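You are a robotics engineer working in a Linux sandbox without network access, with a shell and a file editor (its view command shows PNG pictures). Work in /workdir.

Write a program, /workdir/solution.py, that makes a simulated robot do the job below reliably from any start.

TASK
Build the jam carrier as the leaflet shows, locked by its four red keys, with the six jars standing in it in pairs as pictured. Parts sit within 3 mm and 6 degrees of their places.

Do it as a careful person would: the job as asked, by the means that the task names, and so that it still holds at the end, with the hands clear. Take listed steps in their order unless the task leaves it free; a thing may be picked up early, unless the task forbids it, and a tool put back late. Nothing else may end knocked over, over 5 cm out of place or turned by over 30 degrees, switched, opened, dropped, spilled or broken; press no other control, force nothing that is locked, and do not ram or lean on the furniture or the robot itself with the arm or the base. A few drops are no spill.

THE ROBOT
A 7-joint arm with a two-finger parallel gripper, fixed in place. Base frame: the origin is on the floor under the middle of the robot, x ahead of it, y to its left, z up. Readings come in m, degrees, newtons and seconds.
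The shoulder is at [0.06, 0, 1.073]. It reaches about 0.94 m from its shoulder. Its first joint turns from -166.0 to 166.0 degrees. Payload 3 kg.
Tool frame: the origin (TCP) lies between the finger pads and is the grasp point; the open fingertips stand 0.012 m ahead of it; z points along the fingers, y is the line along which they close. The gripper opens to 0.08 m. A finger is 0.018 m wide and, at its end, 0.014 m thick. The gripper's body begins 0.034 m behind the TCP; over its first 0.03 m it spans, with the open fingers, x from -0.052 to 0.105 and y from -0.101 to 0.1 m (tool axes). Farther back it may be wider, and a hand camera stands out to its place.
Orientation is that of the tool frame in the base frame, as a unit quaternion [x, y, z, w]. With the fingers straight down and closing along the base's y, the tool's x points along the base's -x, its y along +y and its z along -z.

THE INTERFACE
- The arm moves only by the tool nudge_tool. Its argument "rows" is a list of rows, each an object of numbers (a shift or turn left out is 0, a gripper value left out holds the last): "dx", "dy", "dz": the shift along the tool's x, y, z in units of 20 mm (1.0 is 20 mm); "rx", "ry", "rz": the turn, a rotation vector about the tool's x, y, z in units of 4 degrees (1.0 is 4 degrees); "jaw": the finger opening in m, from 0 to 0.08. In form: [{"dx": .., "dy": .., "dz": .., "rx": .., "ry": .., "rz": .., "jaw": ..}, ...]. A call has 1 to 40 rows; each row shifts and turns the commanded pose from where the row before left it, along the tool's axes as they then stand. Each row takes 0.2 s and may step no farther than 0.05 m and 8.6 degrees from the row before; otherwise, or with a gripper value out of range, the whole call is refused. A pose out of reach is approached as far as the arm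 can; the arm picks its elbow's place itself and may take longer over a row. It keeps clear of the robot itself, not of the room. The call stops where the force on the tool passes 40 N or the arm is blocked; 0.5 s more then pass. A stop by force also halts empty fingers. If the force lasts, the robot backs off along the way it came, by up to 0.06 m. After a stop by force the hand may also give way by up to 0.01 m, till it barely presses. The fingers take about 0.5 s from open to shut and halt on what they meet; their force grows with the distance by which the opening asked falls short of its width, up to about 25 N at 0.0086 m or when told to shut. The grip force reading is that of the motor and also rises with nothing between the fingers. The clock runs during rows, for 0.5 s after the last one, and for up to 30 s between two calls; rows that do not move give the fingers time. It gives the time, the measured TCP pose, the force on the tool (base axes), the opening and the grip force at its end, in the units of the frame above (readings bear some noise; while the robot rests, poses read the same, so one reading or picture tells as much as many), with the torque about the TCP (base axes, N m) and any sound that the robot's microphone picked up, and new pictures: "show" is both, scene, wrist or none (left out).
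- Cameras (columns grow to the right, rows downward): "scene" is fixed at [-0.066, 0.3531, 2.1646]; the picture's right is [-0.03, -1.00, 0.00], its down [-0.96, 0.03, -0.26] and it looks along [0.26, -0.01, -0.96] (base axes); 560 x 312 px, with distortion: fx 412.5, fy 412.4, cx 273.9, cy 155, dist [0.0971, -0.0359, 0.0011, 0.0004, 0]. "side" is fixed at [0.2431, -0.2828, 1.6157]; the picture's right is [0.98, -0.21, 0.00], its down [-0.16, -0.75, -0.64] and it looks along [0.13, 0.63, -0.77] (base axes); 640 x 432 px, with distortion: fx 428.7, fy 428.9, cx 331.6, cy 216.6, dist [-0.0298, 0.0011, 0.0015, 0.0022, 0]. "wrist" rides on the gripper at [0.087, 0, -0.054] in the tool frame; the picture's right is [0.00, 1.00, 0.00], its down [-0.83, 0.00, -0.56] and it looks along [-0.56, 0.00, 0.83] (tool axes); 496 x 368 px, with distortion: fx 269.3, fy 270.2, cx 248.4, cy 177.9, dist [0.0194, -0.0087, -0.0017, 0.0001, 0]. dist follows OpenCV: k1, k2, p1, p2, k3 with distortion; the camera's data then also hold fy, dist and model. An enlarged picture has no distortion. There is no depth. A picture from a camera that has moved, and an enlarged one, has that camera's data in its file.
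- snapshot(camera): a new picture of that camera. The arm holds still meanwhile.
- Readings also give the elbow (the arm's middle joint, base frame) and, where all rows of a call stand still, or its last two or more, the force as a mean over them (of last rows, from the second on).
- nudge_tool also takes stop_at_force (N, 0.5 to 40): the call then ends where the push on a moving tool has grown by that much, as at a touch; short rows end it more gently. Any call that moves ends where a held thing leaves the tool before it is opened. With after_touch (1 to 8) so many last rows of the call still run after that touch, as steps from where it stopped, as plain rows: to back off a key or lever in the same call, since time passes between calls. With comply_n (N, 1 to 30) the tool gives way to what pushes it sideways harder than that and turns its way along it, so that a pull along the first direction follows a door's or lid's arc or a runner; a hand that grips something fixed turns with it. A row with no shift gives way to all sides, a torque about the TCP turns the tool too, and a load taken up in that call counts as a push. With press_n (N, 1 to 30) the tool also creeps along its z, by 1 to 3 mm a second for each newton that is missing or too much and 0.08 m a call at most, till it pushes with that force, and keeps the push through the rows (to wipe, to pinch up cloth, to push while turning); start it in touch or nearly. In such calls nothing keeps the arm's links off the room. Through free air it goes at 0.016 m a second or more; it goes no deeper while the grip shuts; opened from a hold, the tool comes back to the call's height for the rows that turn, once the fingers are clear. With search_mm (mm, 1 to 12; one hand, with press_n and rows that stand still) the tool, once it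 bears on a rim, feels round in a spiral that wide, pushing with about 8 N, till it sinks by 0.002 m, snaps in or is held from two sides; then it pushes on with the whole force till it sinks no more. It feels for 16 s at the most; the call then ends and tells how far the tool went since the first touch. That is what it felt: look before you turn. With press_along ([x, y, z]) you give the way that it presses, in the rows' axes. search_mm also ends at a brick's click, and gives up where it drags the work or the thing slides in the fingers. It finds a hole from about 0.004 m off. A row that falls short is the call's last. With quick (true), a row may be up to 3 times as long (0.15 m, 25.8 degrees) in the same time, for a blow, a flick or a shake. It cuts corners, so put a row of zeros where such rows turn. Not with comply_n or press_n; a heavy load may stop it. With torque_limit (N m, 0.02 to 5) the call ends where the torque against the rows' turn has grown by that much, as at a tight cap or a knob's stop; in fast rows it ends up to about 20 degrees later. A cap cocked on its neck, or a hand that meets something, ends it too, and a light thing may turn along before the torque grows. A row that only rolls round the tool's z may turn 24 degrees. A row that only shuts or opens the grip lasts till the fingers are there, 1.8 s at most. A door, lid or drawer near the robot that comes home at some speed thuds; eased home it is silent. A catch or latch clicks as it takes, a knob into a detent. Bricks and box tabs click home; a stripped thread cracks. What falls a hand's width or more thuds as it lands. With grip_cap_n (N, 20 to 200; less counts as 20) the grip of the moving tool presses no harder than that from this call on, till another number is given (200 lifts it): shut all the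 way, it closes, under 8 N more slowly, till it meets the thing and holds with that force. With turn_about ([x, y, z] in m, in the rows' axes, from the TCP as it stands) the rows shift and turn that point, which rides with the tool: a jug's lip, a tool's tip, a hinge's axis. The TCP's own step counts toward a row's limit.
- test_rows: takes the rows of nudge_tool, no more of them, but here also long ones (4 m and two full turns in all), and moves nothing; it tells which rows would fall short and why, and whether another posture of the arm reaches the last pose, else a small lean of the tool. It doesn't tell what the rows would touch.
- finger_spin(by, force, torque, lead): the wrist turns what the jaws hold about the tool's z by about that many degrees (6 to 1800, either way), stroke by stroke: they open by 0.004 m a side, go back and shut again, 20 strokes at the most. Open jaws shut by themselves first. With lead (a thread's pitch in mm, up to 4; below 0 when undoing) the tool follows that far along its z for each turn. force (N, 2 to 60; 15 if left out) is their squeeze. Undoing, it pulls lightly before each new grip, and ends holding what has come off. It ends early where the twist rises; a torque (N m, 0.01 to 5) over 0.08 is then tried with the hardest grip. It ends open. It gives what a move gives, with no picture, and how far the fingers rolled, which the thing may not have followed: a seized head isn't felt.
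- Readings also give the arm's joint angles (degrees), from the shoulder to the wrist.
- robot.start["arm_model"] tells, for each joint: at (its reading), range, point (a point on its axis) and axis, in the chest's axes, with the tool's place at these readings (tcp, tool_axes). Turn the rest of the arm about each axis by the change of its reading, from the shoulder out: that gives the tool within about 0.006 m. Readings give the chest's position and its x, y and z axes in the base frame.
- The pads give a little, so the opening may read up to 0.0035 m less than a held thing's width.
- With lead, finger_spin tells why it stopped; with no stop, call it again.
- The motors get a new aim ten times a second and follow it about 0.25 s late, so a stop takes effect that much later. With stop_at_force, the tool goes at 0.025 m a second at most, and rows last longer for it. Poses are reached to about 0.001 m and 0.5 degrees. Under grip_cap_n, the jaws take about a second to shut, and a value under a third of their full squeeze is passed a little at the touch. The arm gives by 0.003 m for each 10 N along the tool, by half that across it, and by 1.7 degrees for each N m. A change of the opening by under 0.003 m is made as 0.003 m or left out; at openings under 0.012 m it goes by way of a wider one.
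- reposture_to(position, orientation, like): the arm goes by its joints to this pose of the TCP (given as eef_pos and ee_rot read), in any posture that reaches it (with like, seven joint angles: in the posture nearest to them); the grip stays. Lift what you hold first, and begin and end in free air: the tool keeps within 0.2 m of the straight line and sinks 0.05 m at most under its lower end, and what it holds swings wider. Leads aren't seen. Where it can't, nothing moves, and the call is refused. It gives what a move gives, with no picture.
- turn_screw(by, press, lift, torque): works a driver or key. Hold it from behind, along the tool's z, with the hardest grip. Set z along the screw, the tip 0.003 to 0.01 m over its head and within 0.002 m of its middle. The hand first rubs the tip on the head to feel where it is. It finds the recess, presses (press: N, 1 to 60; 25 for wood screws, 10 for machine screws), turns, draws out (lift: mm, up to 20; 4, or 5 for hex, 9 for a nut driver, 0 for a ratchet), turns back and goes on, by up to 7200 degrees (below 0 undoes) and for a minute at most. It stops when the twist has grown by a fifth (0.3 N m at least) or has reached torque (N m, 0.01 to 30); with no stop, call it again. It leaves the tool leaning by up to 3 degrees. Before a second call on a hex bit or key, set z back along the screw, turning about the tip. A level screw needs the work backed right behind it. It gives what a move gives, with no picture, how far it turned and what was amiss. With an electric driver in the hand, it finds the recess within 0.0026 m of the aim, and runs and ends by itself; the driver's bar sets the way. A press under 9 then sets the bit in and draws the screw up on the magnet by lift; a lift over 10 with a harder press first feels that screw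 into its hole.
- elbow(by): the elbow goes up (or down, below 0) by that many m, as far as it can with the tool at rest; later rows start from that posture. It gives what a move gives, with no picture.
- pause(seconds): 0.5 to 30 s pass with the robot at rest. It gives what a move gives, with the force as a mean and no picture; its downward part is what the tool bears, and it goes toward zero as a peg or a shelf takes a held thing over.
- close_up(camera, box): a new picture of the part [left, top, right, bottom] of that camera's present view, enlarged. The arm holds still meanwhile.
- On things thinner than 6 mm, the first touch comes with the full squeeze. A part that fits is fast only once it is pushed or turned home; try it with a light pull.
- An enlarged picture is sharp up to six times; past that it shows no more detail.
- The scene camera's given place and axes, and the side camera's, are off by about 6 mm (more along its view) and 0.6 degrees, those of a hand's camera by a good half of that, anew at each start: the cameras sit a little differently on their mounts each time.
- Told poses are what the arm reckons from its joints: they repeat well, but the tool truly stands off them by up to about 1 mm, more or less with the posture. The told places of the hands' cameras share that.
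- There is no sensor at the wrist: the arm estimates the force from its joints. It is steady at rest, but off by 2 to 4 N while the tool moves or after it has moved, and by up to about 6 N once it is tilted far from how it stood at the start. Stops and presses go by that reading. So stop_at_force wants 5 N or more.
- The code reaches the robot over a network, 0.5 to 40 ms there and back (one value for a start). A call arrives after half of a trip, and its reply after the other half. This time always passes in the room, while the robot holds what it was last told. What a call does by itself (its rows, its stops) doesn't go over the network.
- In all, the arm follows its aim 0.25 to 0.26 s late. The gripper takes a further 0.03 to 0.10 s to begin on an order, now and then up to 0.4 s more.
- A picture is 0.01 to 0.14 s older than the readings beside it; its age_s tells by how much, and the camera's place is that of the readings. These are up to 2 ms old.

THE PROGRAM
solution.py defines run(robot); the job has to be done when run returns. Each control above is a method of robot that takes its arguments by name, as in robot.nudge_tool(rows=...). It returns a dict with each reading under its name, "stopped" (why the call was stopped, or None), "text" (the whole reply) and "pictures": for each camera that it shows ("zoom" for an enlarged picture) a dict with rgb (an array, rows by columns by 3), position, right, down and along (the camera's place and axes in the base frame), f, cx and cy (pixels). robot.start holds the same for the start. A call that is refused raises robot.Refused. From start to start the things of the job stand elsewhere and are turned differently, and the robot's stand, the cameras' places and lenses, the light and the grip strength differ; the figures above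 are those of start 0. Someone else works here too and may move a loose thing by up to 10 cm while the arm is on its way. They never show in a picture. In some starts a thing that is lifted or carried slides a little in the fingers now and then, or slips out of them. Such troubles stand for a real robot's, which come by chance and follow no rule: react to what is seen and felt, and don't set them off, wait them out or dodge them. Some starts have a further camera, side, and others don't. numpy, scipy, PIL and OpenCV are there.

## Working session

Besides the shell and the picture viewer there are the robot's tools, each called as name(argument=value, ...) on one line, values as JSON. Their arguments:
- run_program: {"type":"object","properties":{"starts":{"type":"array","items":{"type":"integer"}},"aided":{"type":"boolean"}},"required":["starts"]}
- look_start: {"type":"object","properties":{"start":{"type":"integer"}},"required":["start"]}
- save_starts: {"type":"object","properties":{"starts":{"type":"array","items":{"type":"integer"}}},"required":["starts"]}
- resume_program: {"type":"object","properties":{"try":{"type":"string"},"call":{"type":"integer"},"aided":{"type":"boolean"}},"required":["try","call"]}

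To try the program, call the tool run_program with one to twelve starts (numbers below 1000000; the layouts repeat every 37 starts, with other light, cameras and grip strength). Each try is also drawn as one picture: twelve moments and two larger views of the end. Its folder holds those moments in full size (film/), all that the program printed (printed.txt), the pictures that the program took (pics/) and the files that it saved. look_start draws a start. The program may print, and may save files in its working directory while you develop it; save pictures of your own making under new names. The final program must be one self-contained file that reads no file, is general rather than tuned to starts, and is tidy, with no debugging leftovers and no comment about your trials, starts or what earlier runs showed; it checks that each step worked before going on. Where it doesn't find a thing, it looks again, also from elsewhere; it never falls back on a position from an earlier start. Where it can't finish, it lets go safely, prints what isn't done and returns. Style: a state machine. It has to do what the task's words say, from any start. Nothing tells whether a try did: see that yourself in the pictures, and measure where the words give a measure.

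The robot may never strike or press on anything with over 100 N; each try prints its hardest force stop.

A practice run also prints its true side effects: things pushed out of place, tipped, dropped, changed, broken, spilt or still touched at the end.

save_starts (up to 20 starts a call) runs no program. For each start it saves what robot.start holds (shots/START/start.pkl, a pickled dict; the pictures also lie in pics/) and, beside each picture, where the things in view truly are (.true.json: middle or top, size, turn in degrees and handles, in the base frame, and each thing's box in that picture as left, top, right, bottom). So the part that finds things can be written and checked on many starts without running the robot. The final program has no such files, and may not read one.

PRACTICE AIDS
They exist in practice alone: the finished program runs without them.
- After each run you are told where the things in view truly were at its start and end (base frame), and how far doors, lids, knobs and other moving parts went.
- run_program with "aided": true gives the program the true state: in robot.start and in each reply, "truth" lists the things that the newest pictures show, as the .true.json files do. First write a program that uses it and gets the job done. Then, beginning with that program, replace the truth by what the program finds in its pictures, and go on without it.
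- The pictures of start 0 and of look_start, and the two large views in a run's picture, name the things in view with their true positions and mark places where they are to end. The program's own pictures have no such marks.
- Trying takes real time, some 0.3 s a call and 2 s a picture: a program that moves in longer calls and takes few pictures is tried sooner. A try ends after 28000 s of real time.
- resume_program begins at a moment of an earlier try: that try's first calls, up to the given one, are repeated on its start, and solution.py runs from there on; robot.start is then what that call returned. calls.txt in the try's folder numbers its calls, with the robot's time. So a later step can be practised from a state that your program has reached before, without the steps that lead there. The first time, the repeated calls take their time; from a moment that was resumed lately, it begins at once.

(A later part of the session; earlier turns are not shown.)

```bash
cd /workdir; sed -n 249,345p runs/030_start53/log.txt | cut -c1-230
```

```text
== locate long divider call 297 t 413.9 cpu 116 mb 312 q [40. 33. 9. 85. -6. 63. -41.]
fit sight LONG [97, 99] six [-0.2 -0.4 0.3 -0.1 -0.1 0.1] sup 0.94 n 354
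fit sight LONG [97, 99] six [-0.2 -0.4 0.3 -0. -0.1 0.1] sup 0.89 n 325
fit sight LONG [97, 99, 100] six [-0. 0. 0. -0. 0. 0.] sup 0.93 n 521
fit sight LONG [97, 99, 100] six [0.1 0. 0.1 -0. -0. -0.] sup 0.90 n 478
== grip long divider call 305 t 422.7 cpu 116 mb 312 q [67. 41. 20. 103. -21. 40. -33.]
move grip True err [0.2 -0.8 0.6] ang 0.24 F [-0.4 0.8 0.6] gap 17.9
closed 4.0 F [-0.2 -0.2 0.]
== lift long divider call 307 t 425.4 cpu 116 mb 312 q [68. 44. 19. 102. -22. 38. -32.]
move lift True err [0.2 -0.2 0.3] ang 0.20 F [0.1 -0.9 -0.8] gap 4.0 part-seat [369.3 141.8 24.6 -0.2 0.3 165.7]
== carry long divider call 308 t 427.6 cpu 116 mb 312 q [67. 40. 21. 103. -20. 40. -33.]
fit see_held LONG [101] six [-0.2 -0.1 -0.7 0.1 0.1 0.] sup 0.87 n 160
== bring long divider call 309 t 427.6 cpu 116 mb 312 q [67. 40. 21. 103. -20. 40. -33.]
== set_divider long divider call 312 t 435.6 cpu 117 mb 312 q [56. 41. -9. 86. 7. 54. 55.]
fit see_held LONG [102] six [0.1 0. -0.3 -0. 0. 0.] sup 0.79 n 164
fit see_carrier group [102] six [-1.2 -0.8 -0.1 -0.2 0. -0.2] sup 0.65 n 324
fit see_held LONG [103] six [0.4 0. -0.3 -0. 0.3 0.1] sup 0.67 n 165
fit see_carrier group [103] six [0.2 0.1 0.1 -0. 0. -0.] sup 0.76 n 126
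move go True err [-0.5 1.1 0.3] ang 0.20 F [0.7 0. -1.1] gap 4.0 part-seat [-0.5 1.2 7.3 0.1 -0.1 0.1]
move go True err [0.5 -0.1 2.4] ang 0.34 F [2.2 0.5 3.5] gap 4.0 part-seat [0.4 -0. 3.8 0. 0.2 0.3]
move push True err [0.7 -0.2 3.6] ang 0.41 F [2.5 1.4 5.4] gap 4.0 part-seat [0.4 -0.1 3.4 0.1 0.4 0.1]
fit see_held LONG [104] six [-0.4 -0. 0.2 0. -0.4 -0.1] sup 0.92 n 165
fit see_carrier group [104] six [-0.2 0.1 0.2 0. -0. 0.1] sup 0.76 n 54
expect 4.3 of 4.0 [0. -0.1 2.9 0.1 0.9 0.1]
TROUBLE the long divider does not go in call 319 pic 104
== recover long divider call 319 t 443.4 cpu 118 mb 312 q [59. 49. -12. 88. 12. 44. 76.]
move back_off True err [-0.2 0.3 0.1] ang 0.36 F [-0.3 0.1 -1.3] gap 4.0 part-seat [-0.2 0.5 28. 0.5 0.8 0.1]
fit see_carrier group [105, 106] six [-0.3 -3.5 1.6 0. 0. -0.5] sup 0.08 n 750
TROUBLE the carrier is not where it was call 326 pic 106
== recover long divider call 326 t 453.4 cpu 118 mb 312 q [40. 18. 5. 107. -2. 55. -44.]
move back_off True err [-0.5 -0.9 0.9] ang 0.00 F [1.1 -0.8 -0.5] gap 4.0 part-seat [-73.1 105. 220. 0.7 -0.1 124.4]
== search long divider call 328 t 456.0 cpu 118 mb 312 q [40. 17. 6. 104. -2. 59. -44.]
fit see_carrier group [107, 108, 109] six [78.8 44. -0.6 -0.2 -0. 32.5] sup 0.48 n 1018
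fit see_carrier group [110, 111] six [-3.2 -10. 0.3 0. 0. 5.6] sup 0.68 n 678
== carry long divider call 339 t 471.5 cpu 120 mb 312 q [49. 11. 2. 118. -1. 52. -46.]
fit see_held LONG [112] six [0.3 0. 1.5 -0. -0.7 -0.] sup 0.52 n 155
fit see_held LONG [112] six [-4.5 -0.2 10. -0. -22. 0.2] sup 0.68 n 152
== put_away long divider call 340 t 471.5 cpu 121 mb 312 q [49. 11. 2. 118. -1. 52. -46.]
== bring long divider call 340 t 471.5 cpu 121 mb 312 q [49. 11. 2. 118. -1. 52. -46.]
== slot_in long divider call 342 t 478.7 cpu 121 mb 312 q [78. 29. 5. 119. 40. 22. 94.]
fit see_held LONG [113] six [0.7 -0.2 -1.3 -0. -0.8 0.1] sup 0.85 n 151
fit sight SIDE_RACK [113] six [1.3 1.2 0.2 0. -0. -0.2] sup 0.84 n 726
fit see_held LONG [114] six [0.4 0. -0.6 -0. -0.2 -0.] sup 0.88 n 153
fit sight SIDE_RACK [113, 114] six [0.1 0. -0.1 -0.1 -0. 0.] sup 0.83 n 1459
move go True err [-0.2 0.2 0.3] ang 0.29 F [-1.7 -0.6 1.] gap 4.0
move go True err [1.8 -1.5 -0.4] ang 0.33 F [0.6 -1.2 -0.3] gap 4.0
move push True err [0.1 -2.3 3.2] ang 0.95 F [-0.7 -0. 5.8] gap 4.0
fit see_held LONG [115] six [0.7 0. -0.8 0. 0.4 -0.1] sup 0.89 n 79
expect 7.5 of 6.0 [0.8 -3.4 4.7 -1.1 -0.7 0.1]
TROUBLE the long divider does not go in call 351 pic 115
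== recover long divider call 351 t 499.0 cpu 122 mb 312 q [74. 35. 10. 117. 45. 18. 87.]
move back_off True err [1.4 -1.8 -1.1] ang 0.11 F [0. -2.4 -1.2] gap 4.0
== put_away long divider call 353 t 502.0 cpu 122 mb 312 q [77. 22. 5. 121. 38. 27. 97.]
== bring long divider call 353 t 502.0 cpu 122 mb 312 q [77. 22. 5. 121. 38. 27. 97.]
== slot_in long divider call 355 t 508.9 cpu 122 mb 312 q [80. 45. 14. 86. -26. 70. -28.]
fit see_held LONG [116] six [0.9 -0. -1.3 -0. 0.1 0.1] sup 0.83 n 157
fit sight SIDE_RACK [116] six [0. 1.3 -0.1 -0.2 0.2 0.4] sup 0.81 n 730
fit see_held LONG [117] six [0.3 -0. -0.6 0. 0. 0.] sup 0.87 n 157
fit sight SIDE_RACK [116, 117] six [0.1 0.1 -0. -0. 0. -0.] sup 0.81 n 1461
move go True err [0.7 -1.7 2.3] ang 0.77 F [0.9 0.1 3.5] gap 4.0
move go True err [-0.3 0.3 -1.] ang 0.09 F [-0.8 1. -0.7] gap 4.0
move push True err [-0.1 0. 0.1] ang 0.44 F [-0.5 0. 3.4] gap 4.0
fit see_held LONG [118] six [0.5 0.1 -1. 0.1 1.1 -0.1] sup 0.88 n 164
expect 4.3 of 6.0 [-0.8 0.8 1.8 1.1 1. 0.1]
move go True err [-0.1 0.2 -1.] ang 0.00 F [-1.9 0.2 0.2] gap 4.0
== release long divider call 365 t 530.0 cpu 123 mb 312 q [80. 50. 13. 84. -28. 67. -27.]
== verify long divider call 369 t 533.3 cpu 123 mb 312 q [78. 41. 15. 85. -25. 75. -30.]
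fit sight LONG [119] six [2.6 1. 0.4 -0. -0. 0.2] sup 0.95 n 189
== choose left 11 call 369 t 533.3 cpu 123 mb 312 q [78. 41. 15. 85. -25. 75. -30.]
== locate long divider call 369 t 533.3 cpu 123 mb 312 q [78. 41. 15. 85. -25. 75. -30.]
fit sight LONG [120, 122] six [0.2 -0.3 0. -0.2 0. 0.] sup 0.94 n 352
fit sight LONG [120, 122] six [0.2 -0.2 0. -0.1 0.1 0.] sup 0.86 n 259
fit sight LONG [120, 122, 123] six [-0. -0.1 -0.2 -0.1 -0. 0.] sup 0.92 n 525
fit sight LONG [120, 122, 123] six [0. -0.1 -0.1 -0.1 -0. 0.] sup 0.90 n 479
== grip long divider call 378 t 542.2 cpu 124 mb 312 q [70. 40. 17. 103. -17. 39. -35.]
move grip True err [-0.3 -0.5 -0.1] ang 0.22 F [-0.6 -0.4 -0.] gap 18.2
closed 4.0 F [-0.4 0.2 0.4]
== lift long divider call 380 t 544.9 cpu 124 mb 312 q [72. 43. 15. 102. -17. 37. -36.]
move lift True err [-0.3 0.1 -0.3] ang 0.19 F [-0.1 -1. -1.8] gap 4.0 part-seat [293.8 -94.5 25. -0.2 -0.1 128.]
== carry long divider call 381 t 546.8 cpu 124 mb 312 q [71. 39. 16. 103. -16. 40. -36.]
fit see_held LONG [124] six [0.5 -0.1 -0.6 0.1 0.2 -0.] sup 0.92 n 159
== bring long divider call 382 t 546.8 cpu 124 mb 312 q [71. 39. 16. 103. -16. 40. -36.]
== set_divider long divider call 385 t 554.1 cpu 125 mb 312 q [59. 36. -3. 94. 2. 50. 27.]
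fit see_held LONG [125] six [0.5 0. -0.6 -0. -0.1 0.] sup 0.75 n 167
fit see_carrier group [125] six [0.2 -0.8 -0.2 -0.1 0.1 0.1] sup 0.63 n 325
fit see_held LONG [126] six [-0.1 -0. -0.3 0.1 -0.3 -0.1] sup 0.68 n 163
fit see_carrier group [126] six [-1.3 0.3 0.1 -0. 0. 0.1] sup 0.74 n 120
move go True err [0.1 -0.4 0.3] ang 0.30 F [-0.3 -1.8 -0.1] gap 4.0 part-seat [0.1 -0.6 7.3 -0.3 0. -0.]
move go True err [-0.9 -0.4 0.5] ang 0.31 F [0.7 -0.1 -1.3] gap 4.0 part-seat [-0.8 -0.6 2.1 -0.3 -0.1 -0.]
move push True err [-1.1 -0.5 0.] ang 0.31 F [0. 0. -0.7] gap 4.0 part-seat [-1. -0.6 0.1 -0.3 -0.1 -0.]
fit see_held LONG [127] six [0.5 -0. -0.7 -0. 0.1 0.1] sup 0.95 n 166
fit see_carrier group [127] six [0.2 -0.7 0.4 -0. 0. 0.1] sup 0.60 n 29
expect 1.2 of 4.0 [-0.6 0. 0.6 -0.3 -0.2 -0.2]
== release long divider call 392 t 564.5 cpu 125 mb 312 q [60. 45. -6. 94. 7. 40. 47.]
== verify long divider call 396 t 568.5 cpu 125 mb 312 q [62. 35. -8. 96. 7. 50. 47.]
fit see_carrier group [129, 130, 128] six [-0.5 -0.7 0.1 -0. 0.1 -0.2] sup 0.74 n 494
fit measure LONG [129, 130, 128] six [-0.4 -0.4 0.2 0.8 0. 0.1] sup 0.81 n 215
```

```bash
cd /workdir; cat src/f_job.py
```

```text
# ---------------------------------------------------------------- the job

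PATIENCE, MOST_TRIES = 8, 20
LIFT = 35.0
SLIDES = ('drag', *BAR_SHOVES)
AROUND = np.vstack([np.eye(3), -np.eye(3)])
SIDEWAYS = ((-40, -65, -15, -95, -125), (40, 65, 15, 95, 125))


class Job:
    """The state machine. Each state is a method that returns the next state, or None at the end."""

    def __init__(self, robot):
        self.robot, self.arm = robot, Arm(robot)
        self.world = World(self.arm.kinematics.shoulder[2] - 333)
        self.planner = Planner(self.world, self.arm.kinematics)
        self.steps = leaflet_steps()
        self.may_drag = True
        self.move = self.held = self.last_look = None
        self.troubles, self.lost, self.tries = [], [], 0

    def run(self, state):
        while state:
            try:
                state = state()
            except Trouble as trouble:
                self.troubles.append(trouble)
                state = self.recover if len(self.troubles) < PATIENCE + 3 else self.give_up

    # ------------------------------------------------------------ moving

    @property
    def carried(self):
        return None if self.held is None else self.move.thing

    def go(self, *poses, **how):
        if not self.arm.move(*poses, **how):
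            raise Trouble(f'the hand did not get through: {self.arm.stopped}')

    def travel(self, goal, onward):
        """Goes to a pose by a clear way, ready to go on to another."""
        arm = self.arm
        load = self.carried and (self.carried.shape, self.held)
        route = self.planner.route(arm.aim, arm.joints, goal, onward, max(arm.gap, arm.jaw), self.world.obstacles(self.carried), load)
        if route is None:
            raise Trouble('there is no clear way for the arm')
        if not arm.follow(route, goal):
            raise Trouble(f'the arm was stopped on its way: {arm.stopped}')

    def holding(self, T):
        """The tool's pose that brings the held part to a pose in the carrier."""
        return self.world.floor.pose @ T @ inv(self.held)

    def destination(self):
        return self.world.floor.pose @ self.move.entry if self.move.step else self.move.entry

    def in_carrier(self):
        """The held part's pose in the carrier."""
        return inv(self.world.floor.pose) @ self.arm.tool @ self.held

    def put(self, T, up=0.0, **how):
        self.go(self.holding(shifted(T, up * Z)), **how)

    def push(self, T, speed=15):
        """Moves the held part toward a pose in the carrier until it is there or meets something."""
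        self.arm.move(self.holding(T), speed=speed, feel=8, free=False)
        self.check_grip()

    def wiggle(self, start, end, swings, strokes):
        """Feeds the held part slowly from one pose to another while swinging it, so that it finds a narrow opening.

        After trouble it swings wider.
        """
        wider = 1 + min(len(self.troubles), 2) / 2
        swings = itertools.cycle([wider * sense * swing for swing in swings for sense in (1, -1)])
        self.put(start, speed=25, free=False)
        poses = [shifted(between(start, end, (k + 1) / (strokes + 1)), next(swings)) for k in range(strokes)] + [end]
        self.go(*map(self.holding, poses), speed=6.5, free=False)

    def check_grip(self):
        if self.arm.gap < self.move.width / 2:
            raise Trouble(f'the {self.move.thing.kind.name} is not in the fingers')

    # ------------------------------------------------------------ looking

    def outward(self, azimuth, reach):
        return np.r_[self.arm.kinematics.shoulder[:2], self.world.table] + reach * level(azimuth)

    def look_at(self, target, distance, turns, elevations=(56, 68), points=None, thing=None):
        """A picture of a place, from the direction that shows the thing best; turn 0 looks away from the robot."""
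        ahead = heading(target - self.arm.kinematics.shoulder)
        tool = self.planner.view(target, distance, [ahead + turn for turn in turns], elevations, thing)
        if tool is None:
            return []
        self.travel(tool, tool)
        if not self.carried and self.arm.gap < 75:
            self.arm.open(80)
        picture = self.arm.picture(points)
        if self.carried:
            self.carried.pose = self.arm.tool @ self.held
            picture.in_front.append((self.carried.shape, self.carried.pose))
        return [picture]

    def look_round(self, target, distance, **how):
        return [picture for turns in SIDEWAYS for picture in self.look_at(target, distance, turns, **how)]

    def look_over_table(self, distance=530, turn=0):
        """Pictures of the whole table, and the middle of what they show."""
        scene = self.robot.start['pictures']['scene']
        eye, along = np.array(scene['position']) * 1000, np.array(scene['along'])
        ahead = heading(eye + along * (self.world.table - eye[2]) / along[2] - self.arm.kinematics.shoulder)
        return self.outward(ahead, 600), [picture for side, reach in ((44, 580), (22, 720), (0, 560), (-22, 720), (-44, 580))
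                                          for picture in self.look_at(self.outward(ahead + side, reach), distance, (turn,), (70,))]

    def sight(self, thing, pictures, loose, turn=UPRIGHT):
        """Fits a thing that stands still, taking it to be within `loose` of where it is thought to be, or turned from there."""
        guess = thing.pose @ turn
        guess[2, 3] += thing.corners[:, 2].min() - apply(guess, thing.shape.corners)[:, 2].min()
        yaw = 0.01 if thing.sight is LID else min(np.degrees(loose / thing.shape.radius), 2 * loose)
        return Fit(thing.sight, guess, pictures, (loose, loose, 0.8, 0.3, 0.3, yaw), thing.level_frame,
                   self.world.bodies(thing), thing.kind.colour)

    def see_carrier(self, pictures, slack, but=(), least=0.3):
        """Finds where the carrier stands now, leaving out some kinds of parts; the slack is along it and across it."""
        world = self.world
        parts = [t for t in world.built() if t.kind not in [*JARS, HANDLE_BAR, RED_KEY, *but]]
        guess = shift(*world.floor.pose[:2, 3], world.table) @ spin(Z, heading(world.floor.pose[:3, 0]))
        fit = Fit(Group([(t.shape, t.seat) for t in parts]), guess, pictures, (*slack, 0.7, 0.1, 0.1, slack[1] / 2),
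                  guess, world.bodies(*parts))
        if fit.support < least:
            raise Trouble('the carrier is not where it was', world.floor)
        world.place_carrier(fit.pose)

    def see_bar(self, pictures):
        """Finds how the bar hangs in the carrier, level or tipped in one end; tells whether it is there."""
        bar = self.world.bar
        hole = self.world.floor.pose @ shift(np.copysign(95, apply(bar.seat, BAR.middle)[0]), 0, 136)
        fits = [Fit(BAR, bar.pose, pictures, (along, 1, 1, 0.5, tilt, 0.5), frame, self.world.bodies(bar), HANDLE_BAR.colour)
                for along, tilt, frame in ((3, 0.5, None), (25, 0.5, None), (12, 5, hole))]
        fit = max(fits, key=lambda f: f.support - 0.02 * fits.index(f))
        if fit.support > 0.45:
            self.world.note(bar, fit.pose)
        return fit.support > 0.45

    def see_held(self, picture):
        """Finds how the part sits in the fingers, where it can shift and pivot; tells whether it is seen there."""
        thing, tool = self.move.thing, self.arm.tool
        fits = []
        for shifts, pivot in ((1, 1), (5, 6), (12, 20)):
            if not fits or fits[-1].support < 0.65:
                fits.append(Fit(thing.sight, tool @ self.held, [picture], (shifts, 0.2, shifts, 0.2, pivot, 0.2), tool,
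                                self.world.bodies(thing), None if thing.kind in JARS else thing.kind.colour))
        fit = max(fits, key=lambda f: f.support - 0.1 * fits.index(f))
        if fit.support > 0.42:
            self.held, thing.pose = inv(tool) @ fit.pose, fit.pose
        return fit.support > 0.42

    def observe(self, *places, slack=(1.5, 1.5)):
        """Measures the held part and the carrier in one picture that shows the part and these points of the carrier."""
        self.check_grip()
        part = apply(self.in_carrier(), self.move.thing.shape.corners)
        picture = self.arm.picture(apply(self.world.floor.pose, np.vstack([part, *places])))
        if not self.see_held(picture):
            raise Trouble(f'the {self.move.thing.kind.name} is not to be seen in the fingers')
        self.see_carrier([picture], slack)
        return picture

    def miss(self, T, points=None):
        """How far the held part, or these points of it, are off a pose in the carrier."""
        points = self.move.thing.shape.corners if points is None else points
        return np.linalg.norm(apply(self.in_carrier(), points) - apply(T, points), axis=1).max()

    def expect(self, T, within, points=None):
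        if self.miss(T, points) > within:
            raise Trouble(f'the {self.move.thing.kind.name} does not go in')

    def see_neighbours(self, thing, pictures):
        """Finds anew how the things round a lost one stand, for it may have struck them."""
        for other in self.world.things:
            if other.seat is None and other not in (thing, self.carried) and np.linalg.norm(other.middle - thing.middle) < 260:
                fit = self.sight(other, pictures, 5)
                if fit.support > 0.55 and fit.seen > 30:
                    other.pose = fit.pose

    def watch(self, pictures):
        """Checks that the loose things in view are where they were."""
        for thing in self.planner.movable():
            seen = np.concatenate([[]] + [picture.coloured(thing.sight, thing.pose, thing.kind.colour, self.world.bodies(thing))
                                          for picture in pictures])
            if len(seen) > 25 and seen.mean() < 0.25 and thing.sight is not JAR:
                raise Trouble(f'the {thing.kind.name} is not where it was', thing)

    def study(self, thing):
        """Finds from close by how a thing stands or lies."""
        world, middle, size = self.world, thing.middle, thing.shape.radius
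        block = world.of(KEY_BLOCK)[0].pose
        for x in BLOCK_HOLES if thing.kind is RED_KEY and middle[2] < world.table + 28 else ():
            if np.linalg.norm((apply(block, (x, 0, 0)) - middle)[:2]) < 14:
                thing.pose = block @ shift(x, 0, 4)
                return
        pictures = self.look_round(middle, 230 + size, elevations=(48, 58, 70), points=middle + (size + 10) * AROUND, thing=thing)
        hints = [thing.pose @ turn for turn in (UPRIGHT, thing.kind.double) if turn is not None]
        T = recognise(thing.kind, pictures, world.known(thing), np.r_[middle[:2], world.table], 25, True, hints) if pictures else None
        if T is not None:
            thing.pose = T

    # ------------------------------------------------------------ states: finding and fetching

    def survey(self):
        """Looks over the table, calibrates the hand camera and finds everything."""
        world, arm = self.world, self.arm
        world.things.clear()
        again = len(self.troubles)
        middle, pictures = self.look_over_table(530 - 25 * (again % 3), 25 * ((again + 1) % 3 - 1))
        arm.grey = table_grey(pictures)
        for picture in pictures:
            picture.grey, picture.camera = arm.grey, picture.tool @ CAMERA
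        floor = recognise(CARRIER_FLOOR, pictures, [], middle, 650)
        if floor is None:
            raise Trouble('the floor is not to be seen')
        for turn, elevation in ((-70, 66), (0, 60), (70, 66)):
            pictures += self.look_at(floor[:3, 3], 400, (turn, 0.7 * turn), (elevation, 76))
        arm.mount, floor = calibrate(pictures, floor)
        world.table = middle[2] = floor[2, 3]
        for picture in pictures:
            picture.camera = picture.tool @ arm.mount
        world.add(CARRIER_FLOOR, floor)
        for kind in KINDS:
            while len(world.of(kind)) < kind.count:
                behind = self.outward(heading(middle - arm.kinematics.shoulder), 870)
                T = recognise(kind, pictures, world.known(), *((behind, 300) if kind is STANDING_LEAFLET else (middle, 650)))
                if T is None:
                    raise Trouble(f'the {kind.name} is not to be seen')
                world.add(kind, T)
        for key in world.of(RED_KEY):
            self.study(key)
        world.outline = ConvexHull(np.vstack([t.corners[:, :2] for t in world.things])).equations
        self.troubles.clear()
        return self.choose

    def due(self):
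        """The next step. The bar's steps go by where it is, so that it is taken up again if it shifts."""
        listed = self.steps[0] if self.steps else None
        if listed and listed.method != 'pin_bar':
            return listed
        if self.world.bar.seat is None:
            return THREAD_BAR
        if self.world.ends_passed() < 2:
            return PUSH_BAR
        off = abs(apply(self.world.bar.seat, BAR.middle)[0])
        return CENTRE_BAR if off > (3 if listed else 1) + 0.2 * self.tries else listed

    def choose(self):
        self.tries += 1
        if self.tries > MOST_TRIES:
            self.troubles.append(Trouble('moving things about leads nowhere'))
        if len(self.troubles) >= PATIENCE or self.tries > MOST_TRIES:
            return self.give_up
        step = self.due()
        if step is None:
            return self.inspect
        self.move = self.planner.next_move(step, self.may_drag)
        if self.move is None:
            self.lost += [t for t in self.world.of(step.kind) if t.seat is None]
            raise Trouble(f'no way is found to bring the {step.kind.name} to its place')
        thing = self.move.thing
        self.world.note(thing, thing.pose @ thing.kind.turns[self.move.hold.pick.number])
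        return self.locate

    def locate(self):
        """Comes down over the thing, looking twice on the way. A plate, which is then seen edge on, is first seen from the side."""
        arm, hold, thing = self.arm, self.move.hold, self.move.thing
        before, pictures = hold.pose @ shift(0, 0, -hold.pick.back), []
        if thing.kind in PLATES and abs(thing.pose[2, 2]) > 0.9:
            across = heading(thing.pose[:3, 1]) - heading(thing.middle - arm.kinematics.shoulder)
            turns = sorted((wrap(across + side + turn) for side in (0, 180) for turn in (0, 25, -25)), key=abs)
            pictures = self.look_at(thing.middle, 270, turns, (60, 72), thing.corners, thing)
        arm.jaw, doubt = hold.width + hold.room, 0.015 if pictures else 0.1
        self.travel(shifted(thing.pose @ before, HOVER * Z), thing.pose @ hold.pose)
        self.watch([arm.picture()])
        for height, loose in ((35, 5), (25, 1.5)):
            pictures.append(arm.picture(np.vstack([thing.corners + d for d in 2 * loose * AROUND])))
            fit = self.sight(thing, pictures, loose)
            other = fit if thing.kind.double is None else self.sight(thing, pictures, loose, thing.kind.double)
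< truncated lines 287-458 >
...   self.wiggle(shifted(flush, 21 * Z), shifted(flush, 16.5 * Z - 1.5 * outward), [1.2 * Y], 6)
        self.push(shifted(seat, 4 * Z - 4.5 * outward))
        self.expect(shifted(seat, 4 * Z - 4.5 * outward), 3)
        return self.release

    def lower_in(self, narrows):
        """Lowers the held part to its entry, wiggling it through each narrow: the height, and the ways to swing."""
        move = self.move
        seat = apply(move.seat, move.thing.shape.corners)
        self.observe(seat)
        self.put(move.seat, narrows[0][0] + 12, speed=70)
        self.observe(seat)
        for height, swings in narrows:
            self.wiggle(shifted(move.seat, (height + 1) * Z), shifted(move.seat, (height - 4.5) * Z), swings, 4 + 2 * len(swings))
        self.push(move.entry)
        self.observe(seat, slack=(0.4, 0.4))
        self.expect(move.entry, 4)
        return self.release

    def hang_side(self):
        self.observe(apply(self.move.seat, SIDE.corners))
        self.put(self.move.seat, 55, speed=100)
        return self.lower_in([(23, [1.2 * X, 1.1 * Y])])

    def set_divider(self):
        return self.lower_in([(6, [1.1 * Y, 1.1 * X])])

    def cross_divider(self):
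        return self.lower_in([(46, [1.3 * Y]), (18, [1.1 * X])])

    def stand_jar(self):
        """Lowers a jar into its cell. The short dividers can swivel, so it feels its way past them and sets them square."""
        seat = self.move.seat
        cell = apply(seat, box(-45, 45, -45, 45, 0, 46).corners)
        self.observe(cell)
        self.put(seat, 56, speed=80)
        self.observe(cell)
        for aside in (0, 3, -3):
            self.put(shifted(seat, aside * X), 45, speed=25, free=False)
            self.push(shifted(seat, aside * X + 4 * Z), speed=25)
            if self.miss(shifted(seat, aside * X + 4 * Z)) < 5:
                break
        self.expect(shifted(seat, aside * X + 4 * Z), 5)
        strokes = [shifted(seat, x * X + 4 * Z) for x in (2, -2, 0) if abs(seat[0, 3] + x) < 62]
        self.go(*map(self.holding, strokes), speed=10, free=False)
        self.push(seat)
        self.expect(seat, 4)
        return self.release

    def thread_bar(self):
        """Feeds the bar through the first end until it lies balanced there."""
        move = self.move
        hole = apply(move.seat, box(-8, 8, -25, 25, -15, 31).corners)
        for up in (25, 0):
            self.put(move.entry, up, speed=80)
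            self.observe(hole)
        self.wiggle(move.seat @ shift(-134), move.seat @ shift(-125), [1.5 * Z], 10)
        self.push(move.seat @ shift(-110))
        self.observe(hole, slack=(4, 1.5))
        self.expect(move.seat @ shift(-110), 5)
        self.push(move.seat @ shift(2), speed=25)
        self.expect(move.seat @ shift(2), 4)
        return self.release

    def push_bar(self):
        """Feeds the bar on through the second end, feeling ever wider for the hole, or else takes it back to where it balances."""
        seat = self.move.seat
        self.put(seat @ shift(min((inv(seat) @ self.in_carrier())[0, 3] + 5, -46)), speed=15, free=False)
        for swings in ([2 * Z], [4 * Z], [4 * Z + 1.5 * Y, 4 * Z - 1.5 * Y]):
            self.put(seat @ shift(-46), speed=25, free=False)
            self.observe(apply(seat, box(85, 105, -25, 25, -15, 31).corners), slack=(3, 1.5))
            self.wiggle(seat @ shift(-39), seat @ shift(-28), swings, 12)
            self.push(seat @ shift(3.5))
            if self.miss(seat @ shift(3.5)) < 4:
                return self.rock_bar(self.holding(seat), seat[:3, 0])
        self.put(seat @ shift(-93), speed=25, free=False)
        raise Trouble('the bar does not go through', self.move.thing)

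    def centre_bar(self):
        off = apply(self.move.thing.seat, BAR.middle)[0]
        return self.rock_bar(shifted(self.arm.aim, -off * self.world.floor.pose[:3, 0]), np.sign(off) * X)

    def rock_bar(self, tool, side):
        """Brings the bar to rest from one side with a few strokes to and fro, which leave both ends upright."""
        for swing in (-2, 1.3, 0):
            self.go(shifted(tool, swing * self.world.floor.pose[:3, :3] @ side), speed=10, free=False)
        return self.release

    def pin_bar(self):
        """Sets a key into the bar's hole and draws the bar to the middle with it."""
        world, seat, bar = self.world, self.move.seat, self.world.bar
        hole = apply(seat, box(-22, 22, -25, 25, 4, 35).corners)
        for up in (48, 28):
            self.put(shifted(seat, 5 * unit(seat[:3, 3] * (1, 1, 0))), up, speed=2 * up)
            picture = self.observe(hole, slack=(0.3, 1))
            fit = Fit(BAR, bar.pose, [picture], (1.2, 0.5, 1.5, 0.3, 0.1, 0.2), None, world.bodies(bar), HANDLE_BAR.colour)
            bar.pose, bar.seat = fit.pose, inv(world.floor.pose) @ fit.pose
        goal = pose(seat[:3, :3], min(apply(bar.seat, [(-108.5, 0, -4), (108.5, 0, -4)]),
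                                      key=lambda point: np.linalg.norm(point - seat[:3, 3])))
        self.wiggle(shifted(goal, 21 * Z), shifted(goal, 14.5 * Z), [1.2 * Y, 1.3 * X], 12)
        self.push(shifted(goal, 11 * Z))
        self.expect(shifted(goal, 11 * Z), 3)
        self.push(shifted(seat, 3 * Z))
        self.expect(shifted(seat, 3 * Z), 2.5)
        return self.release

    # ------------------------------------------------------------ states: checking and mending

    def let_go(self, room=5):
        arm, thing = self.arm, self.move.thing
        self.world.note(thing, arm.tool @ self.held)
        self.held = None
        arm.open(self.move.width + min(room, self.move.hold.room))

    def release(self):
        self.let_go(5 if self.move.step else 10)
        return self.withdraw

    def withdraw(self):
        arm = self.arm
        if self.move.hold.drop.back:
            self.go(arm.aim @ shift(0, 0, -self.move.hold.drop.back), speed=20)
        self.go(shifted(arm.aim, 25 * Z), speed=40)
        self.last_look = arm.picture(np.vstack([self.move.thing.corners + 20 * d for d in AROUND]))
        arm.move(shifted(arm.aim, (HOVER - 25) * Z - arm.aim[:3, 2] * (8, 8, 0)))
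        return self.verify

    def verify(self):
        """Looks whether the thing has stayed where it was put."""
        world, move, thing = self.world, self.move, self.move.thing
        if move.step is None and thing is not world.floor:
            thing.pose = move.entry
            if thing.stance:
                self.study(thing)
            fit = self.sight(thing, [self.last_look], 1 if thing.stance else 3)
            if fit.support < 0.35:
                raise Trouble(f'the {thing.kind.name} has not stayed where it was put', thing)
            thing.pose = fit.pose
            return self.choose
        self.may_drag = False
        if move.step:
            world.note(thing, world.floor.pose @ move.seat)
        pictures = self.look_round(thing.middle, 300, thing=thing)
        self.see_carrier(pictures + [self.last_look], (6, 3), but=[CARRIER_END])
        if move.step and thing is not world.bar:
            fit = self.measure(thing, move.seat, pictures + [self.last_look] * (thing.kind is not CARRIER_END or not pictures))
            thing.pose = fit.pose
            if not self.seated(thing, move.seat, fit, move.step.within):
                raise Trouble(f'the {thing.kind.name} is not in its place', thing if fit.support < 0.35 else None)
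            self.count_in(move)
        if world.bar.seat is not None and not self.see_bar(pictures):
            raise Trouble('the bar is not in its place', world.bar)
        self.troubles.clear()
        self.watch(pictures)
        return self.choose

    def count_in(self, move):
        """Notes that a step is done."""
        move.thing.seat = move.seat
        self.world.place_carrier(self.world.floor.pose)
        self.steps.remove(move.step)
        self.troubles, self.tries = [], 0

    def measure(self, thing, seat, pictures):
        """Fits a part at or above its seat."""
        fits = []
        for up, loose in ((0, 1.5), (0, 5), (15, 7)):
            if not fits or fits[-1].support < 0.55:
                turn = min(np.degrees(loose / thing.shape.radius), 1.5 * loose)
                fits.append(Fit(thing.kind.sight, self.world.floor.pose @ shifted(seat, up * Z), pictures,
                                (loose, loose, loose, turn, turn, 0.01 if thing.kind in JARS else turn), None,
                                self.world.bodies(thing), thing.kind.colour))
        return max(fits, key=lambda f: f.support - 0.1 * fits.index(f))

    def seated(self, thing, seat, fit, within, least=0.35):
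        middle = shift(*thing.shape.middle)
        off = six_of(inv(self.world.floor.pose @ seat @ middle) @ fit.pose @ middle)
        return fit.support > least and np.hypot(*off[:2]) < within and -5 < off[2] < 3 and np.linalg.norm(off[3:]) < 2 * within

    def inspect(self):
        """Looks at the finished carrier from both sides and tells what is amiss."""
        world = self.world
        middle = apply(world.floor.pose, (0, 0, 80))
        ahead = heading(middle - self.arm.kinematics.shoulder)
        pictures = []
        for side in (-125, -55, 55, 125):
            turn = heading(world.floor.pose[:3, 0]) + side - ahead
            pictures += self.look_at(middle, 340, (turn, turn - 15, turn + 15), (50, 62, 74, 86))
        self.see_carrier(pictures, (4, 3), but=[CARRIER_END])
        if self.see_bar(pictures) and self.due():
            return self.choose
        for thing in world.built():
            fit = self.measure(thing, thing.seat, pictures)
            if fit.seen > 30 and not self.seated(thing, thing.seat, fit, 5, 0.25):
                print(f'The {thing.kind.name} does not look as if it is in its place.')
        return None

    def back_off(self):
        """Draws the hand out of where it is, with the part if it still has it."""
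        arm, move = self.arm, self.move
        if self.carried and arm.gap < move.width / 2:
            self.lost.append(self.carried)
            self.let_go()
        elif self.carried and move.method in SLIDES:
            self.let_go()
        elif self.carried and move.step:
            back = (move.entry[:3, 3] - move.seat[:3, 3]) * (1, 1, 0)
            way = (move.entry[:3, 3] - self.in_carrier()[:3, 3]) @ unit(back)
            if 0 < way < np.linalg.norm(back) + 10 and arm.tool[2, 3] < self.holding(move.entry)[2, 3] + 10:
                arm.move(shifted(arm.tool, way * self.world.floor.pose[:3, :3] @ unit(back)), speed=25, free=False)
        elif not self.carried and move and arm.jaw == 0:
            arm.open(max(arm.gap + 6, move.width + move.hold.room))
        if move and not self.carried and move.hold.pick.back and apart(arm.tool, move.thing.pose @ move.hold.pose)[0] < 30:
            arm.move(arm.tool @ shift(0, 0, -move.hold.pick.back), speed=25, free=False)
        rise = np.clip(self.world.table + 230 - arm.tool[2, 3], 30, HOVER)
        arm.move(shifted(arm.tool, 25 * Z), speed=30, free=False)
        arm.move(shifted(arm.tool, (rise - 25) * Z - arm.tool[:3, 2] * (8, 8, 0)), speed=100)

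    def recover(self):
        if self.troubles[-1].lost:
            self.lost.append(self.troubles[-1].lost)
        if self.move and self.move.method == 'pin_bar' and self.carried and self.arm.gap > 8:
            self.lost.append(self.world.bar)
        self.back_off()
        return self.resume

    def resume(self):
        """Takes up the job again where it can; a part that keeps giving trouble is put down to be taken anew."""
        if self.world.outline is None:
            return self.survey
        outdated = self.carried and self.move.step and self.move.step is not self.due()
        if outdated or self.carried and (len(self.troubles) % 3 == 0 or len(self.troubles) >= PATIENCE):
            return self.put_away
        if self.lost:
            return self.search
        self.see_carrier(self.look_round(self.world.floor.middle, 340), (8, 5))
        return self.carry if self.carried else self.choose

    def put_away(self):
        move = self.planner.park(self.carried, [Hold(0, inv(self.held), self.move.width, self.move.hold.room)])
        if move is None:
            raise Trouble(f'there is no place to put the {self.carried.kind.name} down')
        self.move = move
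        return self.bring

    def search(self):
        """Looks for a thing that has been moved or has fallen: first near where it was, then all over the table."""
        world, move, thing = self.world, self.move, self.lost[0]
        place = np.r_[thing.middle[:2], world.table]
        distance = 400 - 45 * (len(self.troubles) % 3)
        pictures = self.look_round(place, distance, elevations=(58, 72)) + self.look_at(place, distance, (0, 30, -30), (80,))
        self.lost = [t for t in self.lost if t is not thing]
        if thing is world.bar and thing.seat is not None and self.see_bar(pictures):
            return self.resume
        if move and move.step in self.steps and move.thing is thing:
            fit = self.measure(thing, move.seat, pictures)
            if fit.support > 0.55 and fit.seen > 20 and self.seated(thing, move.seat, fit, move.step.within):
                self.count_in(move)
                return self.resume
        if thing is world.floor and len(world.built()) > 1:
            self.see_carrier(pictures, (50, 50), least=0.38)
            return self.resume
        self.see_neighbours(thing, pictures)
        kind, known, fallen = thing.kind, world.known(thing), thing is not world.floor
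        T = recognise(kind, pictures, known, place, 200, fallen, [thing.stood] * fallen) if pictures else None
        if T is None:
            middle, more = self.look_over_table()
            T = recognise(kind, pictures + more, known, middle, 650, fallen)
        if T is None:
            raise Trouble(f'the {kind.name} is not to be found', thing)
        if thing is world.floor:
            thing.pose, self.may_drag = min((T @ turn for turn in BOTH_WAYS), key=lambda found: apart(found, thing.pose)[1]), True
        else:
            thing.pose, thing.seat = T, None
            self.study(thing)
            world.note(thing, thing.pose)
        self.watch(pictures)
        return self.resume

    def give_up(self):
        """Sets down what is in the hand, lifts the hand and tells what is left to do."""
        arm = self.arm
        if self.carried:
            arm.move(shifted(arm.tool, (self.world.table - arm.tool[2, 3]) * Z), speed=25, feel=8, free=False)
            self.let_go(10)
        self.back_off()
        left = [step.kind.name for step in self.steps]
        if len(left) > 2 or self.due() in (THREAD_BAR, PUSH_BAR, CENTRE_BAR):
            left.append(HANDLE_BAR.name)
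        print(f'Stopped because {self.troubles[-1]}. Not done:', ', '.join(left) or 'the last look')
        return None


def run(robot):
    job = Job(robot)
    job.run(job.survey)
```

```bash
cd /workdir; sed -n 316,330p runs/030_start53/calls.txt | cut -c1-200; ls runs/030_start53; ls runs/030_start53/pics | sed -n 200,216p; python tools/show.py runs/030_start53 103 104 105 106 107 108 c3 2>&1 | tail -3
```

```text
316 439.0 s nudge_tool
317 442.7 s nudge_tool
318 443.4 s nudge_tool
319 443.5 s snapshot
320 445.2 s nudge_tool
321 446.7 s nudge_tool
322 448.4 s nudge_tool
323 450.3 s nudge_tool
324 450.3 s snapshot
325 453.4 s nudge_tool
326 453.4 s snapshot
327 455.2 s nudge_tool
328 456.0 s nudge_tool
329 459.1 s nudge_tool
330 459.1 s snapshot
calls.txt
film
film.png
fits.pkl
log.txt
p001.pkl
p002.pkl
p003.pkl
p004.pkl
p005.pkl
p006.pkl
p007.pkl
p008.pkl
p009.pkl
p010.pkl
p011.pkl
p012.pkl
p013.pkl
p014.pkl
p015.pkl
p016.pkl
p017.pkl
p018.pkl
p019.pkl
p020.pkl
p021.pkl
p022.pkl
p023.pkl
p024.pkl
p025.pkl
p026.pkl
p027.pkl
p028.pkl
p029.pkl
p030.pkl
p031.pkl
p032.pkl
p033.pkl
p034.pkl
p035.pkl
p036.pkl
p037.pkl
p038.pkl
p039.pkl
p040.pkl
p041.pkl
p042.pkl
p043.pkl
p044.pkl
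p045.pkl
p046.pkl
p047.pkl
p048.pkl
p049.pkl
p050.pkl
p051.pkl
p052.pkl
p053.pkl
p054.pkl
p055.pkl
p056.pkl
p057.pkl
p058.pkl
p059.pkl
p060.pkl
p061.pkl
p062.pkl
p063.pkl
p064.pkl
p065.pkl
p066.pkl
p067.pkl
p068.pkl
p069.pkl
p070.pkl
p071.pkl
p072.pkl
p073.pkl
p074.pkl
p075.pkl
p076.pkl
p077.pkl
p078.pkl
p079.pkl
p080.pkl
p081.pkl
p082.pkl
p083.pkl
p084.pkl
p085.pkl
p086.pkl
p087.pkl
p088.pkl
p089.pkl
p090.pkl
p091.pkl
p092.pkl
p093.pkl
p094.pkl
p095.pkl
p096.pkl
p097.pkl
p098.pkl
p099.pkl
p100.pkl
p101.pkl
p102.pkl
p103.pkl
p104.pkl
p105.pkl
p106.pkl
p107.pkl
p108.pkl
p109.pkl
p110.pkl
p111.pkl
p112.pkl
p113.pkl
p114.pkl
p115.pkl
p116.pkl
p117.pkl
p118.pkl
p119.pkl
p120.pkl
p121.pkl
p122.pkl
p123.pkl
p124.pkl
p125.pkl
p126.pkl
p127.pkl
p128.pkl
p129.pkl
p130.pkl
p131.pkl
p132.pkl
p133.pkl
p134.pkl
p135.pkl
p136.pkl
p137.pkl
p138.pkl
p139.pkl
p140.pkl
p141.pkl
p142.pkl
p143.pkl
p144.pkl
p145.pkl
p146.pkl
p147.pkl
p148.pkl
p149.pkl
p150.pkl
p151.pkl
p152.pkl
p153.pkl
p154.pkl
p155.pkl
p156.pkl
p157.pkl
p158.pkl
p159.pkl
p160.pkl
p161.pkl
p162.pkl
p163.pkl
p164.pkl
p165.pkl
p166.pkl
p167.pkl
p168.pkl
p169.pkl
p170.pkl
p171.pkl
p172.pkl
p173.pkl
p174.pkl
p175.pkl
p176.pkl
p177.pkl
p178.pkl
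p179.pkl
p180.pkl
p181.pkl
p182.pkl
p183.pkl
p184.pkl
p185.pkl
p186.pkl
p187.pkl
p188.pkl
p189.pkl
p190.pkl
p191.pkl
p192.pkl
p193.pkl
p194.pkl
p195.pkl
p196.pkl
p197.pkl
p198.pkl
p199.pkl
p200.pkl
p201.pkl
p202.pkl
p203.pkl
p204.pkl
p205.pkl
p206.pkl
p207.pkl
p208.pkl
p209.pkl
p210.pkl
p211.pkl
p212.pkl
p213.pkl
p214.pkl
p215.pkl
p216.pkl
p217.pkl
p218.pkl
p219.pkl
p220.pkl
p221.pkl
p222.pkl
p223.pkl
p224.pkl
p225.pkl
p226.pkl
p227.pkl
p228.pkl
p229.pkl
p230.pkl
p231.pkl
p232.pkl
p233.pkl
p234.pkl
p235.pkl
p236.pkl
p237.pkl
p238.pkl
p239.pkl
p240.pkl
p241.pkl
p242.pkl
p243.pkl
p244.pkl
p245.pkl
pics
printed.txt
recs.pkl
solution.py
state_0029.pkl
state_0047.pkl
state_0066.pkl
state_0101.pkl
state_0135.pkl
state_0170.pkl
state_0190.pkl
state_0231.pkl
state_0264.pkl
state_0297.pkl
state_0369.pkl
state_0401.pkl
state_0441.pkl
state_0481.pkl
state_0508.pkl
state_0535.pkl
state_0564.pkl
state_0592.pkl
state_0630.pkl
state_0659.pkl
state_0690.pkl
state_0717.pkl
state_0746.pkl
state_0776.pkl
state_end.pkl
331_zoom.png
333_wrist.json
333_wrist.png
334_zoom.json
334_zoom.png
336_wrist.json
336_wrist.png
342_wrist.json
342_wrist.png
346_wrist.json
346_wrist.png
348_wrist.json
348_wrist.png
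352_wrist.json
352_wrist.png
358_wrist.json
358_wrist.png
```

```bash
cd /workdir; sed -n 285,460p src/f_job.py
```

```text
            fit = self.sight(thing, pictures, loose)
            other = fit if thing.kind.double is None else self.sight(thing, pictures, loose, thing.kind.double)
            if other.support > max(fit.support + doubt, 0.55):
                thing.pose = other.pose
                raise Trouble(f'the {thing.kind.name} is turned another way than it seemed')
            if fit.latest < 0.35:
                raise Trouble(f'the {thing.kind.name} is not where it was', thing)
            thing.pose = fit.pose
            self.go(shifted(thing.pose @ before, height * Z), speed=4 * height)
        return self.rake if self.move.method == 'rake' else self.grip

    def rake(self):
        """Presses the shut fingers on a thing and draws it over the table; it is then looked for anew."""
        arm, move, thing = self.arm, self.move, self.move.thing
        goal = thing.pose @ move.hold.pose
        self.go(goal @ shift(0, 0, -move.hold.pick.back), goal, speed=40)
        arm.move(shifted(goal, -12 * Z), speed=12, feel=6, free=False)
        arm.wipe((apply(move.entry, thing.shape.middle) - thing.middle) * (1, 1, 0), 8)
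        self.go(shifted(arm.aim, 25 * Z), speed=40)
        self.go(shifted(arm.aim, (HOVER - 25) * Z))
        thing.pose = move.entry
        self.lost.append(thing)
        return self.search

    def grip(self):
        arm, move, thing = self.arm, self.move, self.move.thing
        goal = thing.pose @ move.hold.pose
        if move.hold.pick.back:
            self.go(goal @ shift(0, 0, -move.hold.pick.back), speed=50)
        if thing.corners[:, 2].max() < self.world.table + 12:
            arm.move(shifted(goal, -4 * Z), speed=15, feel=6, free=False)
            self.go(shifted(arm.tool, 0.5 * Z), free=False)
        else:
            arm.move(goal, speed=25, feel=10)
        if apart(arm.tool, goal)[0] > 3.5:
            raise Trouble(f'the fingers met something on their way to the {thing.kind.name}', thing)
        arm.open(0)
        if abs(arm.gap - move.width + 0.7) > 1.5 + 0.06 * move.width:
            raise Trouble(f'the fingers have not got the {thing.kind.name}', thing)
        off = six_of(inv(arm.tool) @ goal) * (1, 0, 1, 0, 1, 0)
        self.held, thing.stood = motion(off) @ inv(move.hold.pose), thing.pose
        if move.method == 'slide_on':
            seat, entry = min(move.step.goals, key=lambda goal: apart(goal[0], self.in_carrier())[1])
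            if np.less(apart(seat, self.in_carrier()), (38, 15)).all():
                move.seat, move.entry = seat, entry
                return self.slide_home
        return getattr(self, move.method) if move.method in SLIDES else self.lift

    def lift(self):
        """Lifts the part, unless it is caught in something."""
        arm, thing, start = self.arm, self.move.thing, self.arm.aim
        lifted = arm.move(shifted(start, LIFT * Z), speed=25, feel=12 + 3 * len(self.troubles))
        self.check_grip()
        if not lifted:
            arm.move(start, speed=25, free=False)
            self.let_go()
            raise Trouble(f'the {thing.kind.name} is caught', thing)
        return self.carry

    def carry(self):
        """Looks at the part in the fingers; one that has slid too far there is put down to be taken anew."""
        move = self.move
        seen = self.see_held(self.arm.picture(apply(self.arm.tool @ self.held, move.thing.shape.corners)))
        room = self.world.obstacles(move.thing).clearance(self.destination() @ inv(self.held), move.width)
        return self.bring if room > -1.5 and (seen or move.step is None) else self.put_away

    def bring(self):
        move = self.move
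        tool = (leant(move.slot, -1) if move.slot else UPRIGHT) @ self.destination() @ inv(self.held)
        hovers = [self.destination() @ T @ inv(self.held) for T in move.step.hovers] if move.step else [shifted(tool, 45 * Z)]
        self.travel(hovers[self.arm.kinematics.solve(hovers)[1].argmax()], tool)
        return getattr(self, move.method)

    # ------------------------------------------------------------ states: placing

    def drag(self):
        """Slides the floor over the table to the site."""
        world = self.world
        to_hand = inv(world.floor.pose) @ self.arm.aim
        self.go(*[T @ to_hand for T in self.planner.drag_path(self.move.entry)[1:]], speed=50)
        self.may_drag = False
        return self.release

    def set_down(self):
        arm, thing = self.arm, self.move.thing
        seen = self.see_held(arm.picture(apply(arm.tool @ self.held, thing.shape.corners)))
        tool = self.move.entry @ inv(self.held)
        self.go(shifted(tool, (12 if seen else 40) * Z), speed=80)
        arm.move(shifted(tool, -0.5 * Z), speed=12, feel=8, free=False)
        self.check_grip()
        return self.roll_over if thing.kind is HANDLE_BAR and abs(self.move.entry[2, 2]) < 0.5 else self.release

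    def roll_over(self):
        """Tips the bar from its side onto its face, with one fingertip that follows its upper edge."""
        arm, move = self.arm, self.move
        self.let_go(24)
        start, obstacles = shifted(arm.tool, (self.world.table + 26.5 - arm.tool[2, 3]) * Z), self.world.obstacles(move.thing)
        across = unit(np.cross(Z, move.entry[:3, 0]))
        way = max(across, -across, key=lambda side: obstacles.clearance(shifted(start, 35 * side), arm.gap))
        touch = shifted(start, ((arm.gap - move.width) / 2 + 1) * way)
        self.go(start, speed=25)
        self.go(*[shifted(touch, far * way + up * Z) for far, up in ((0, 0), (4.5, 3.6), (10, 6), (16, 6.8), (20, 6.8))], speed=12)
        edge = shift(*move.thing.middle[:2], self.world.table) @ shift(*8 * way)
        move.entry = move.thing.pose = edge @ spin(np.cross(Z, way), 90) @ inv(edge) @ move.entry
        return self.withdraw

    def slot_in(self):
        """Stands a plate in a slot of a rack and leans it most of the way to where it will rest."""
        move, slot, floor = self.move, self.move.slot, self.world.floor
        rack, depth = slot.rack, slot.rack.shape.high[2] - 8
        in_rack, pictures = inv(rack.pose) @ leant(slot, -1) @ move.entry, []
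        for up in (45, depth + 10):
            self.put(inv(floor.pose) @ rack.pose @ in_rack, up, speed=2 * up)
            pictures.append(self.arm.picture())
            self.see_held(pictures[-1])
            pictures[-1].in_front.append((move.thing.shape, move.thing.pose))
            fit = self.sight(rack, pictures, 1.5)
            if fit.support > 0.4:
                rack.pose = fit.pose
        move.entry = leant(slot) @ rack.pose @ in_rack
        place, across = inv(floor.pose) @ rack.pose @ in_rack, rack.pose[:3, 1] @ floor.pose[:3, :3]
        self.wiggle(shifted(place, (depth + 2) * Z), shifted(place, (depth - 4.5) * Z), [1.2 * across, 2.4 * across], 12)
        self.push(place)
        self.see_held(self.arm.picture())
        self.expect(place, 6, move.thing.shape.corners[apply(in_rack, move.thing.shape.corners)[:, 2] < 12])
        self.go(leant(slot, 0.7) @ shifted(self.arm.tool, 0.5 * Z), speed=15, free=False)
        return self.release

    def slide_on(self):
        """Stands an end on the table before the tenon and takes it anew as it stands."""
        arm, move = self.arm, self.move
        self.observe(apply(move.seat, END.corners), apply(move.entry, END.corners))
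        self.put(move.entry, 5, speed=60)
        self.put(move.entry, -1, speed=10, free=False)
        arm.open(move.width + 5)
        self.go(arm.tool)
        arm.open(0)
        return self.slide_home

    def slide_home(self):
        """Slides an end over the table onto the tenon."""
        arm, move, floor = self.arm, self.move, self.world.floor
        outward = unit(move.entry[:3, 3] - move.seat[:3, 3])
        near = apply(move.seat, END.corners[END.corners[:, 2] < 30]), apply(move.entry, END.corners)
        standing = self.in_carrier()
        self.held = inv(arm.tool) @ floor.pose @ shift(*standing[:2, 3]) @ spin(Z, heading(standing[:3, 0]))
        height = arm.tool[2, 3] - 0.3

        def slide(out, **how):
            now = self.in_carrier()
            goal = shift(*(move.seat[:3, 3] + out * outward)) @ spin(Z, heading(move.seat[:3, 0]) - heading(now[:3, 0]))
            tool = floor.pose @ goal @ shift(*-now[:2, 3]) @ inv(floor.pose) @ arm.tool
            arm.move(shifted(tool, (height - tool[2, 3]) * Z), free=False, speed=20, **how)

        self.observe(*near)
        slide(40)
        for out, within in ((24, 6), (-4, 3.5)):
            slide(out, feel=8)
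            self.observe(*near, slack=(5, 1.5))
            self.expect(shifted(move.seat, max(out, 0) * outward), within, [(-24, 0, 18), (24, 0, 18)])
        return self.release

    def drop_key(self):
        """Slides a key down the end's face into the tenon; pushing it against that face also closes the joint."""
        seat = self.move.seat
        outward = unit(seat[:3, 3] * (1, 1, 0))
        hole = apply(seat, box(-20, 20, -28, 28, 10, 20).corners)
        tipped = pose(None, seat[:3, 3]) @ spin(np.cross(Z, outward), 2) @ pose(seat[:3, :3])
        for up in (45, 27):
            self.put(shifted(tipped, 4 * outward), up, speed=2 * up)
            self.observe(hole, slack=(0.3, 1.5))
        flush = shifted(tipped, -3 * outward)
        self.put(flush, 22.5, speed=12, free=False)
        self.wiggle(shifted(flush, 21 * Z), shifted(flush, 16.5 * Z - 1.5 * outward), [1.2 * Y], 6)
        self.push(shifted(seat, 4 * Z - 4.5 * outward))
        self.expect(shifted(seat, 4 * Z - 4.5 * outward), 3)
```

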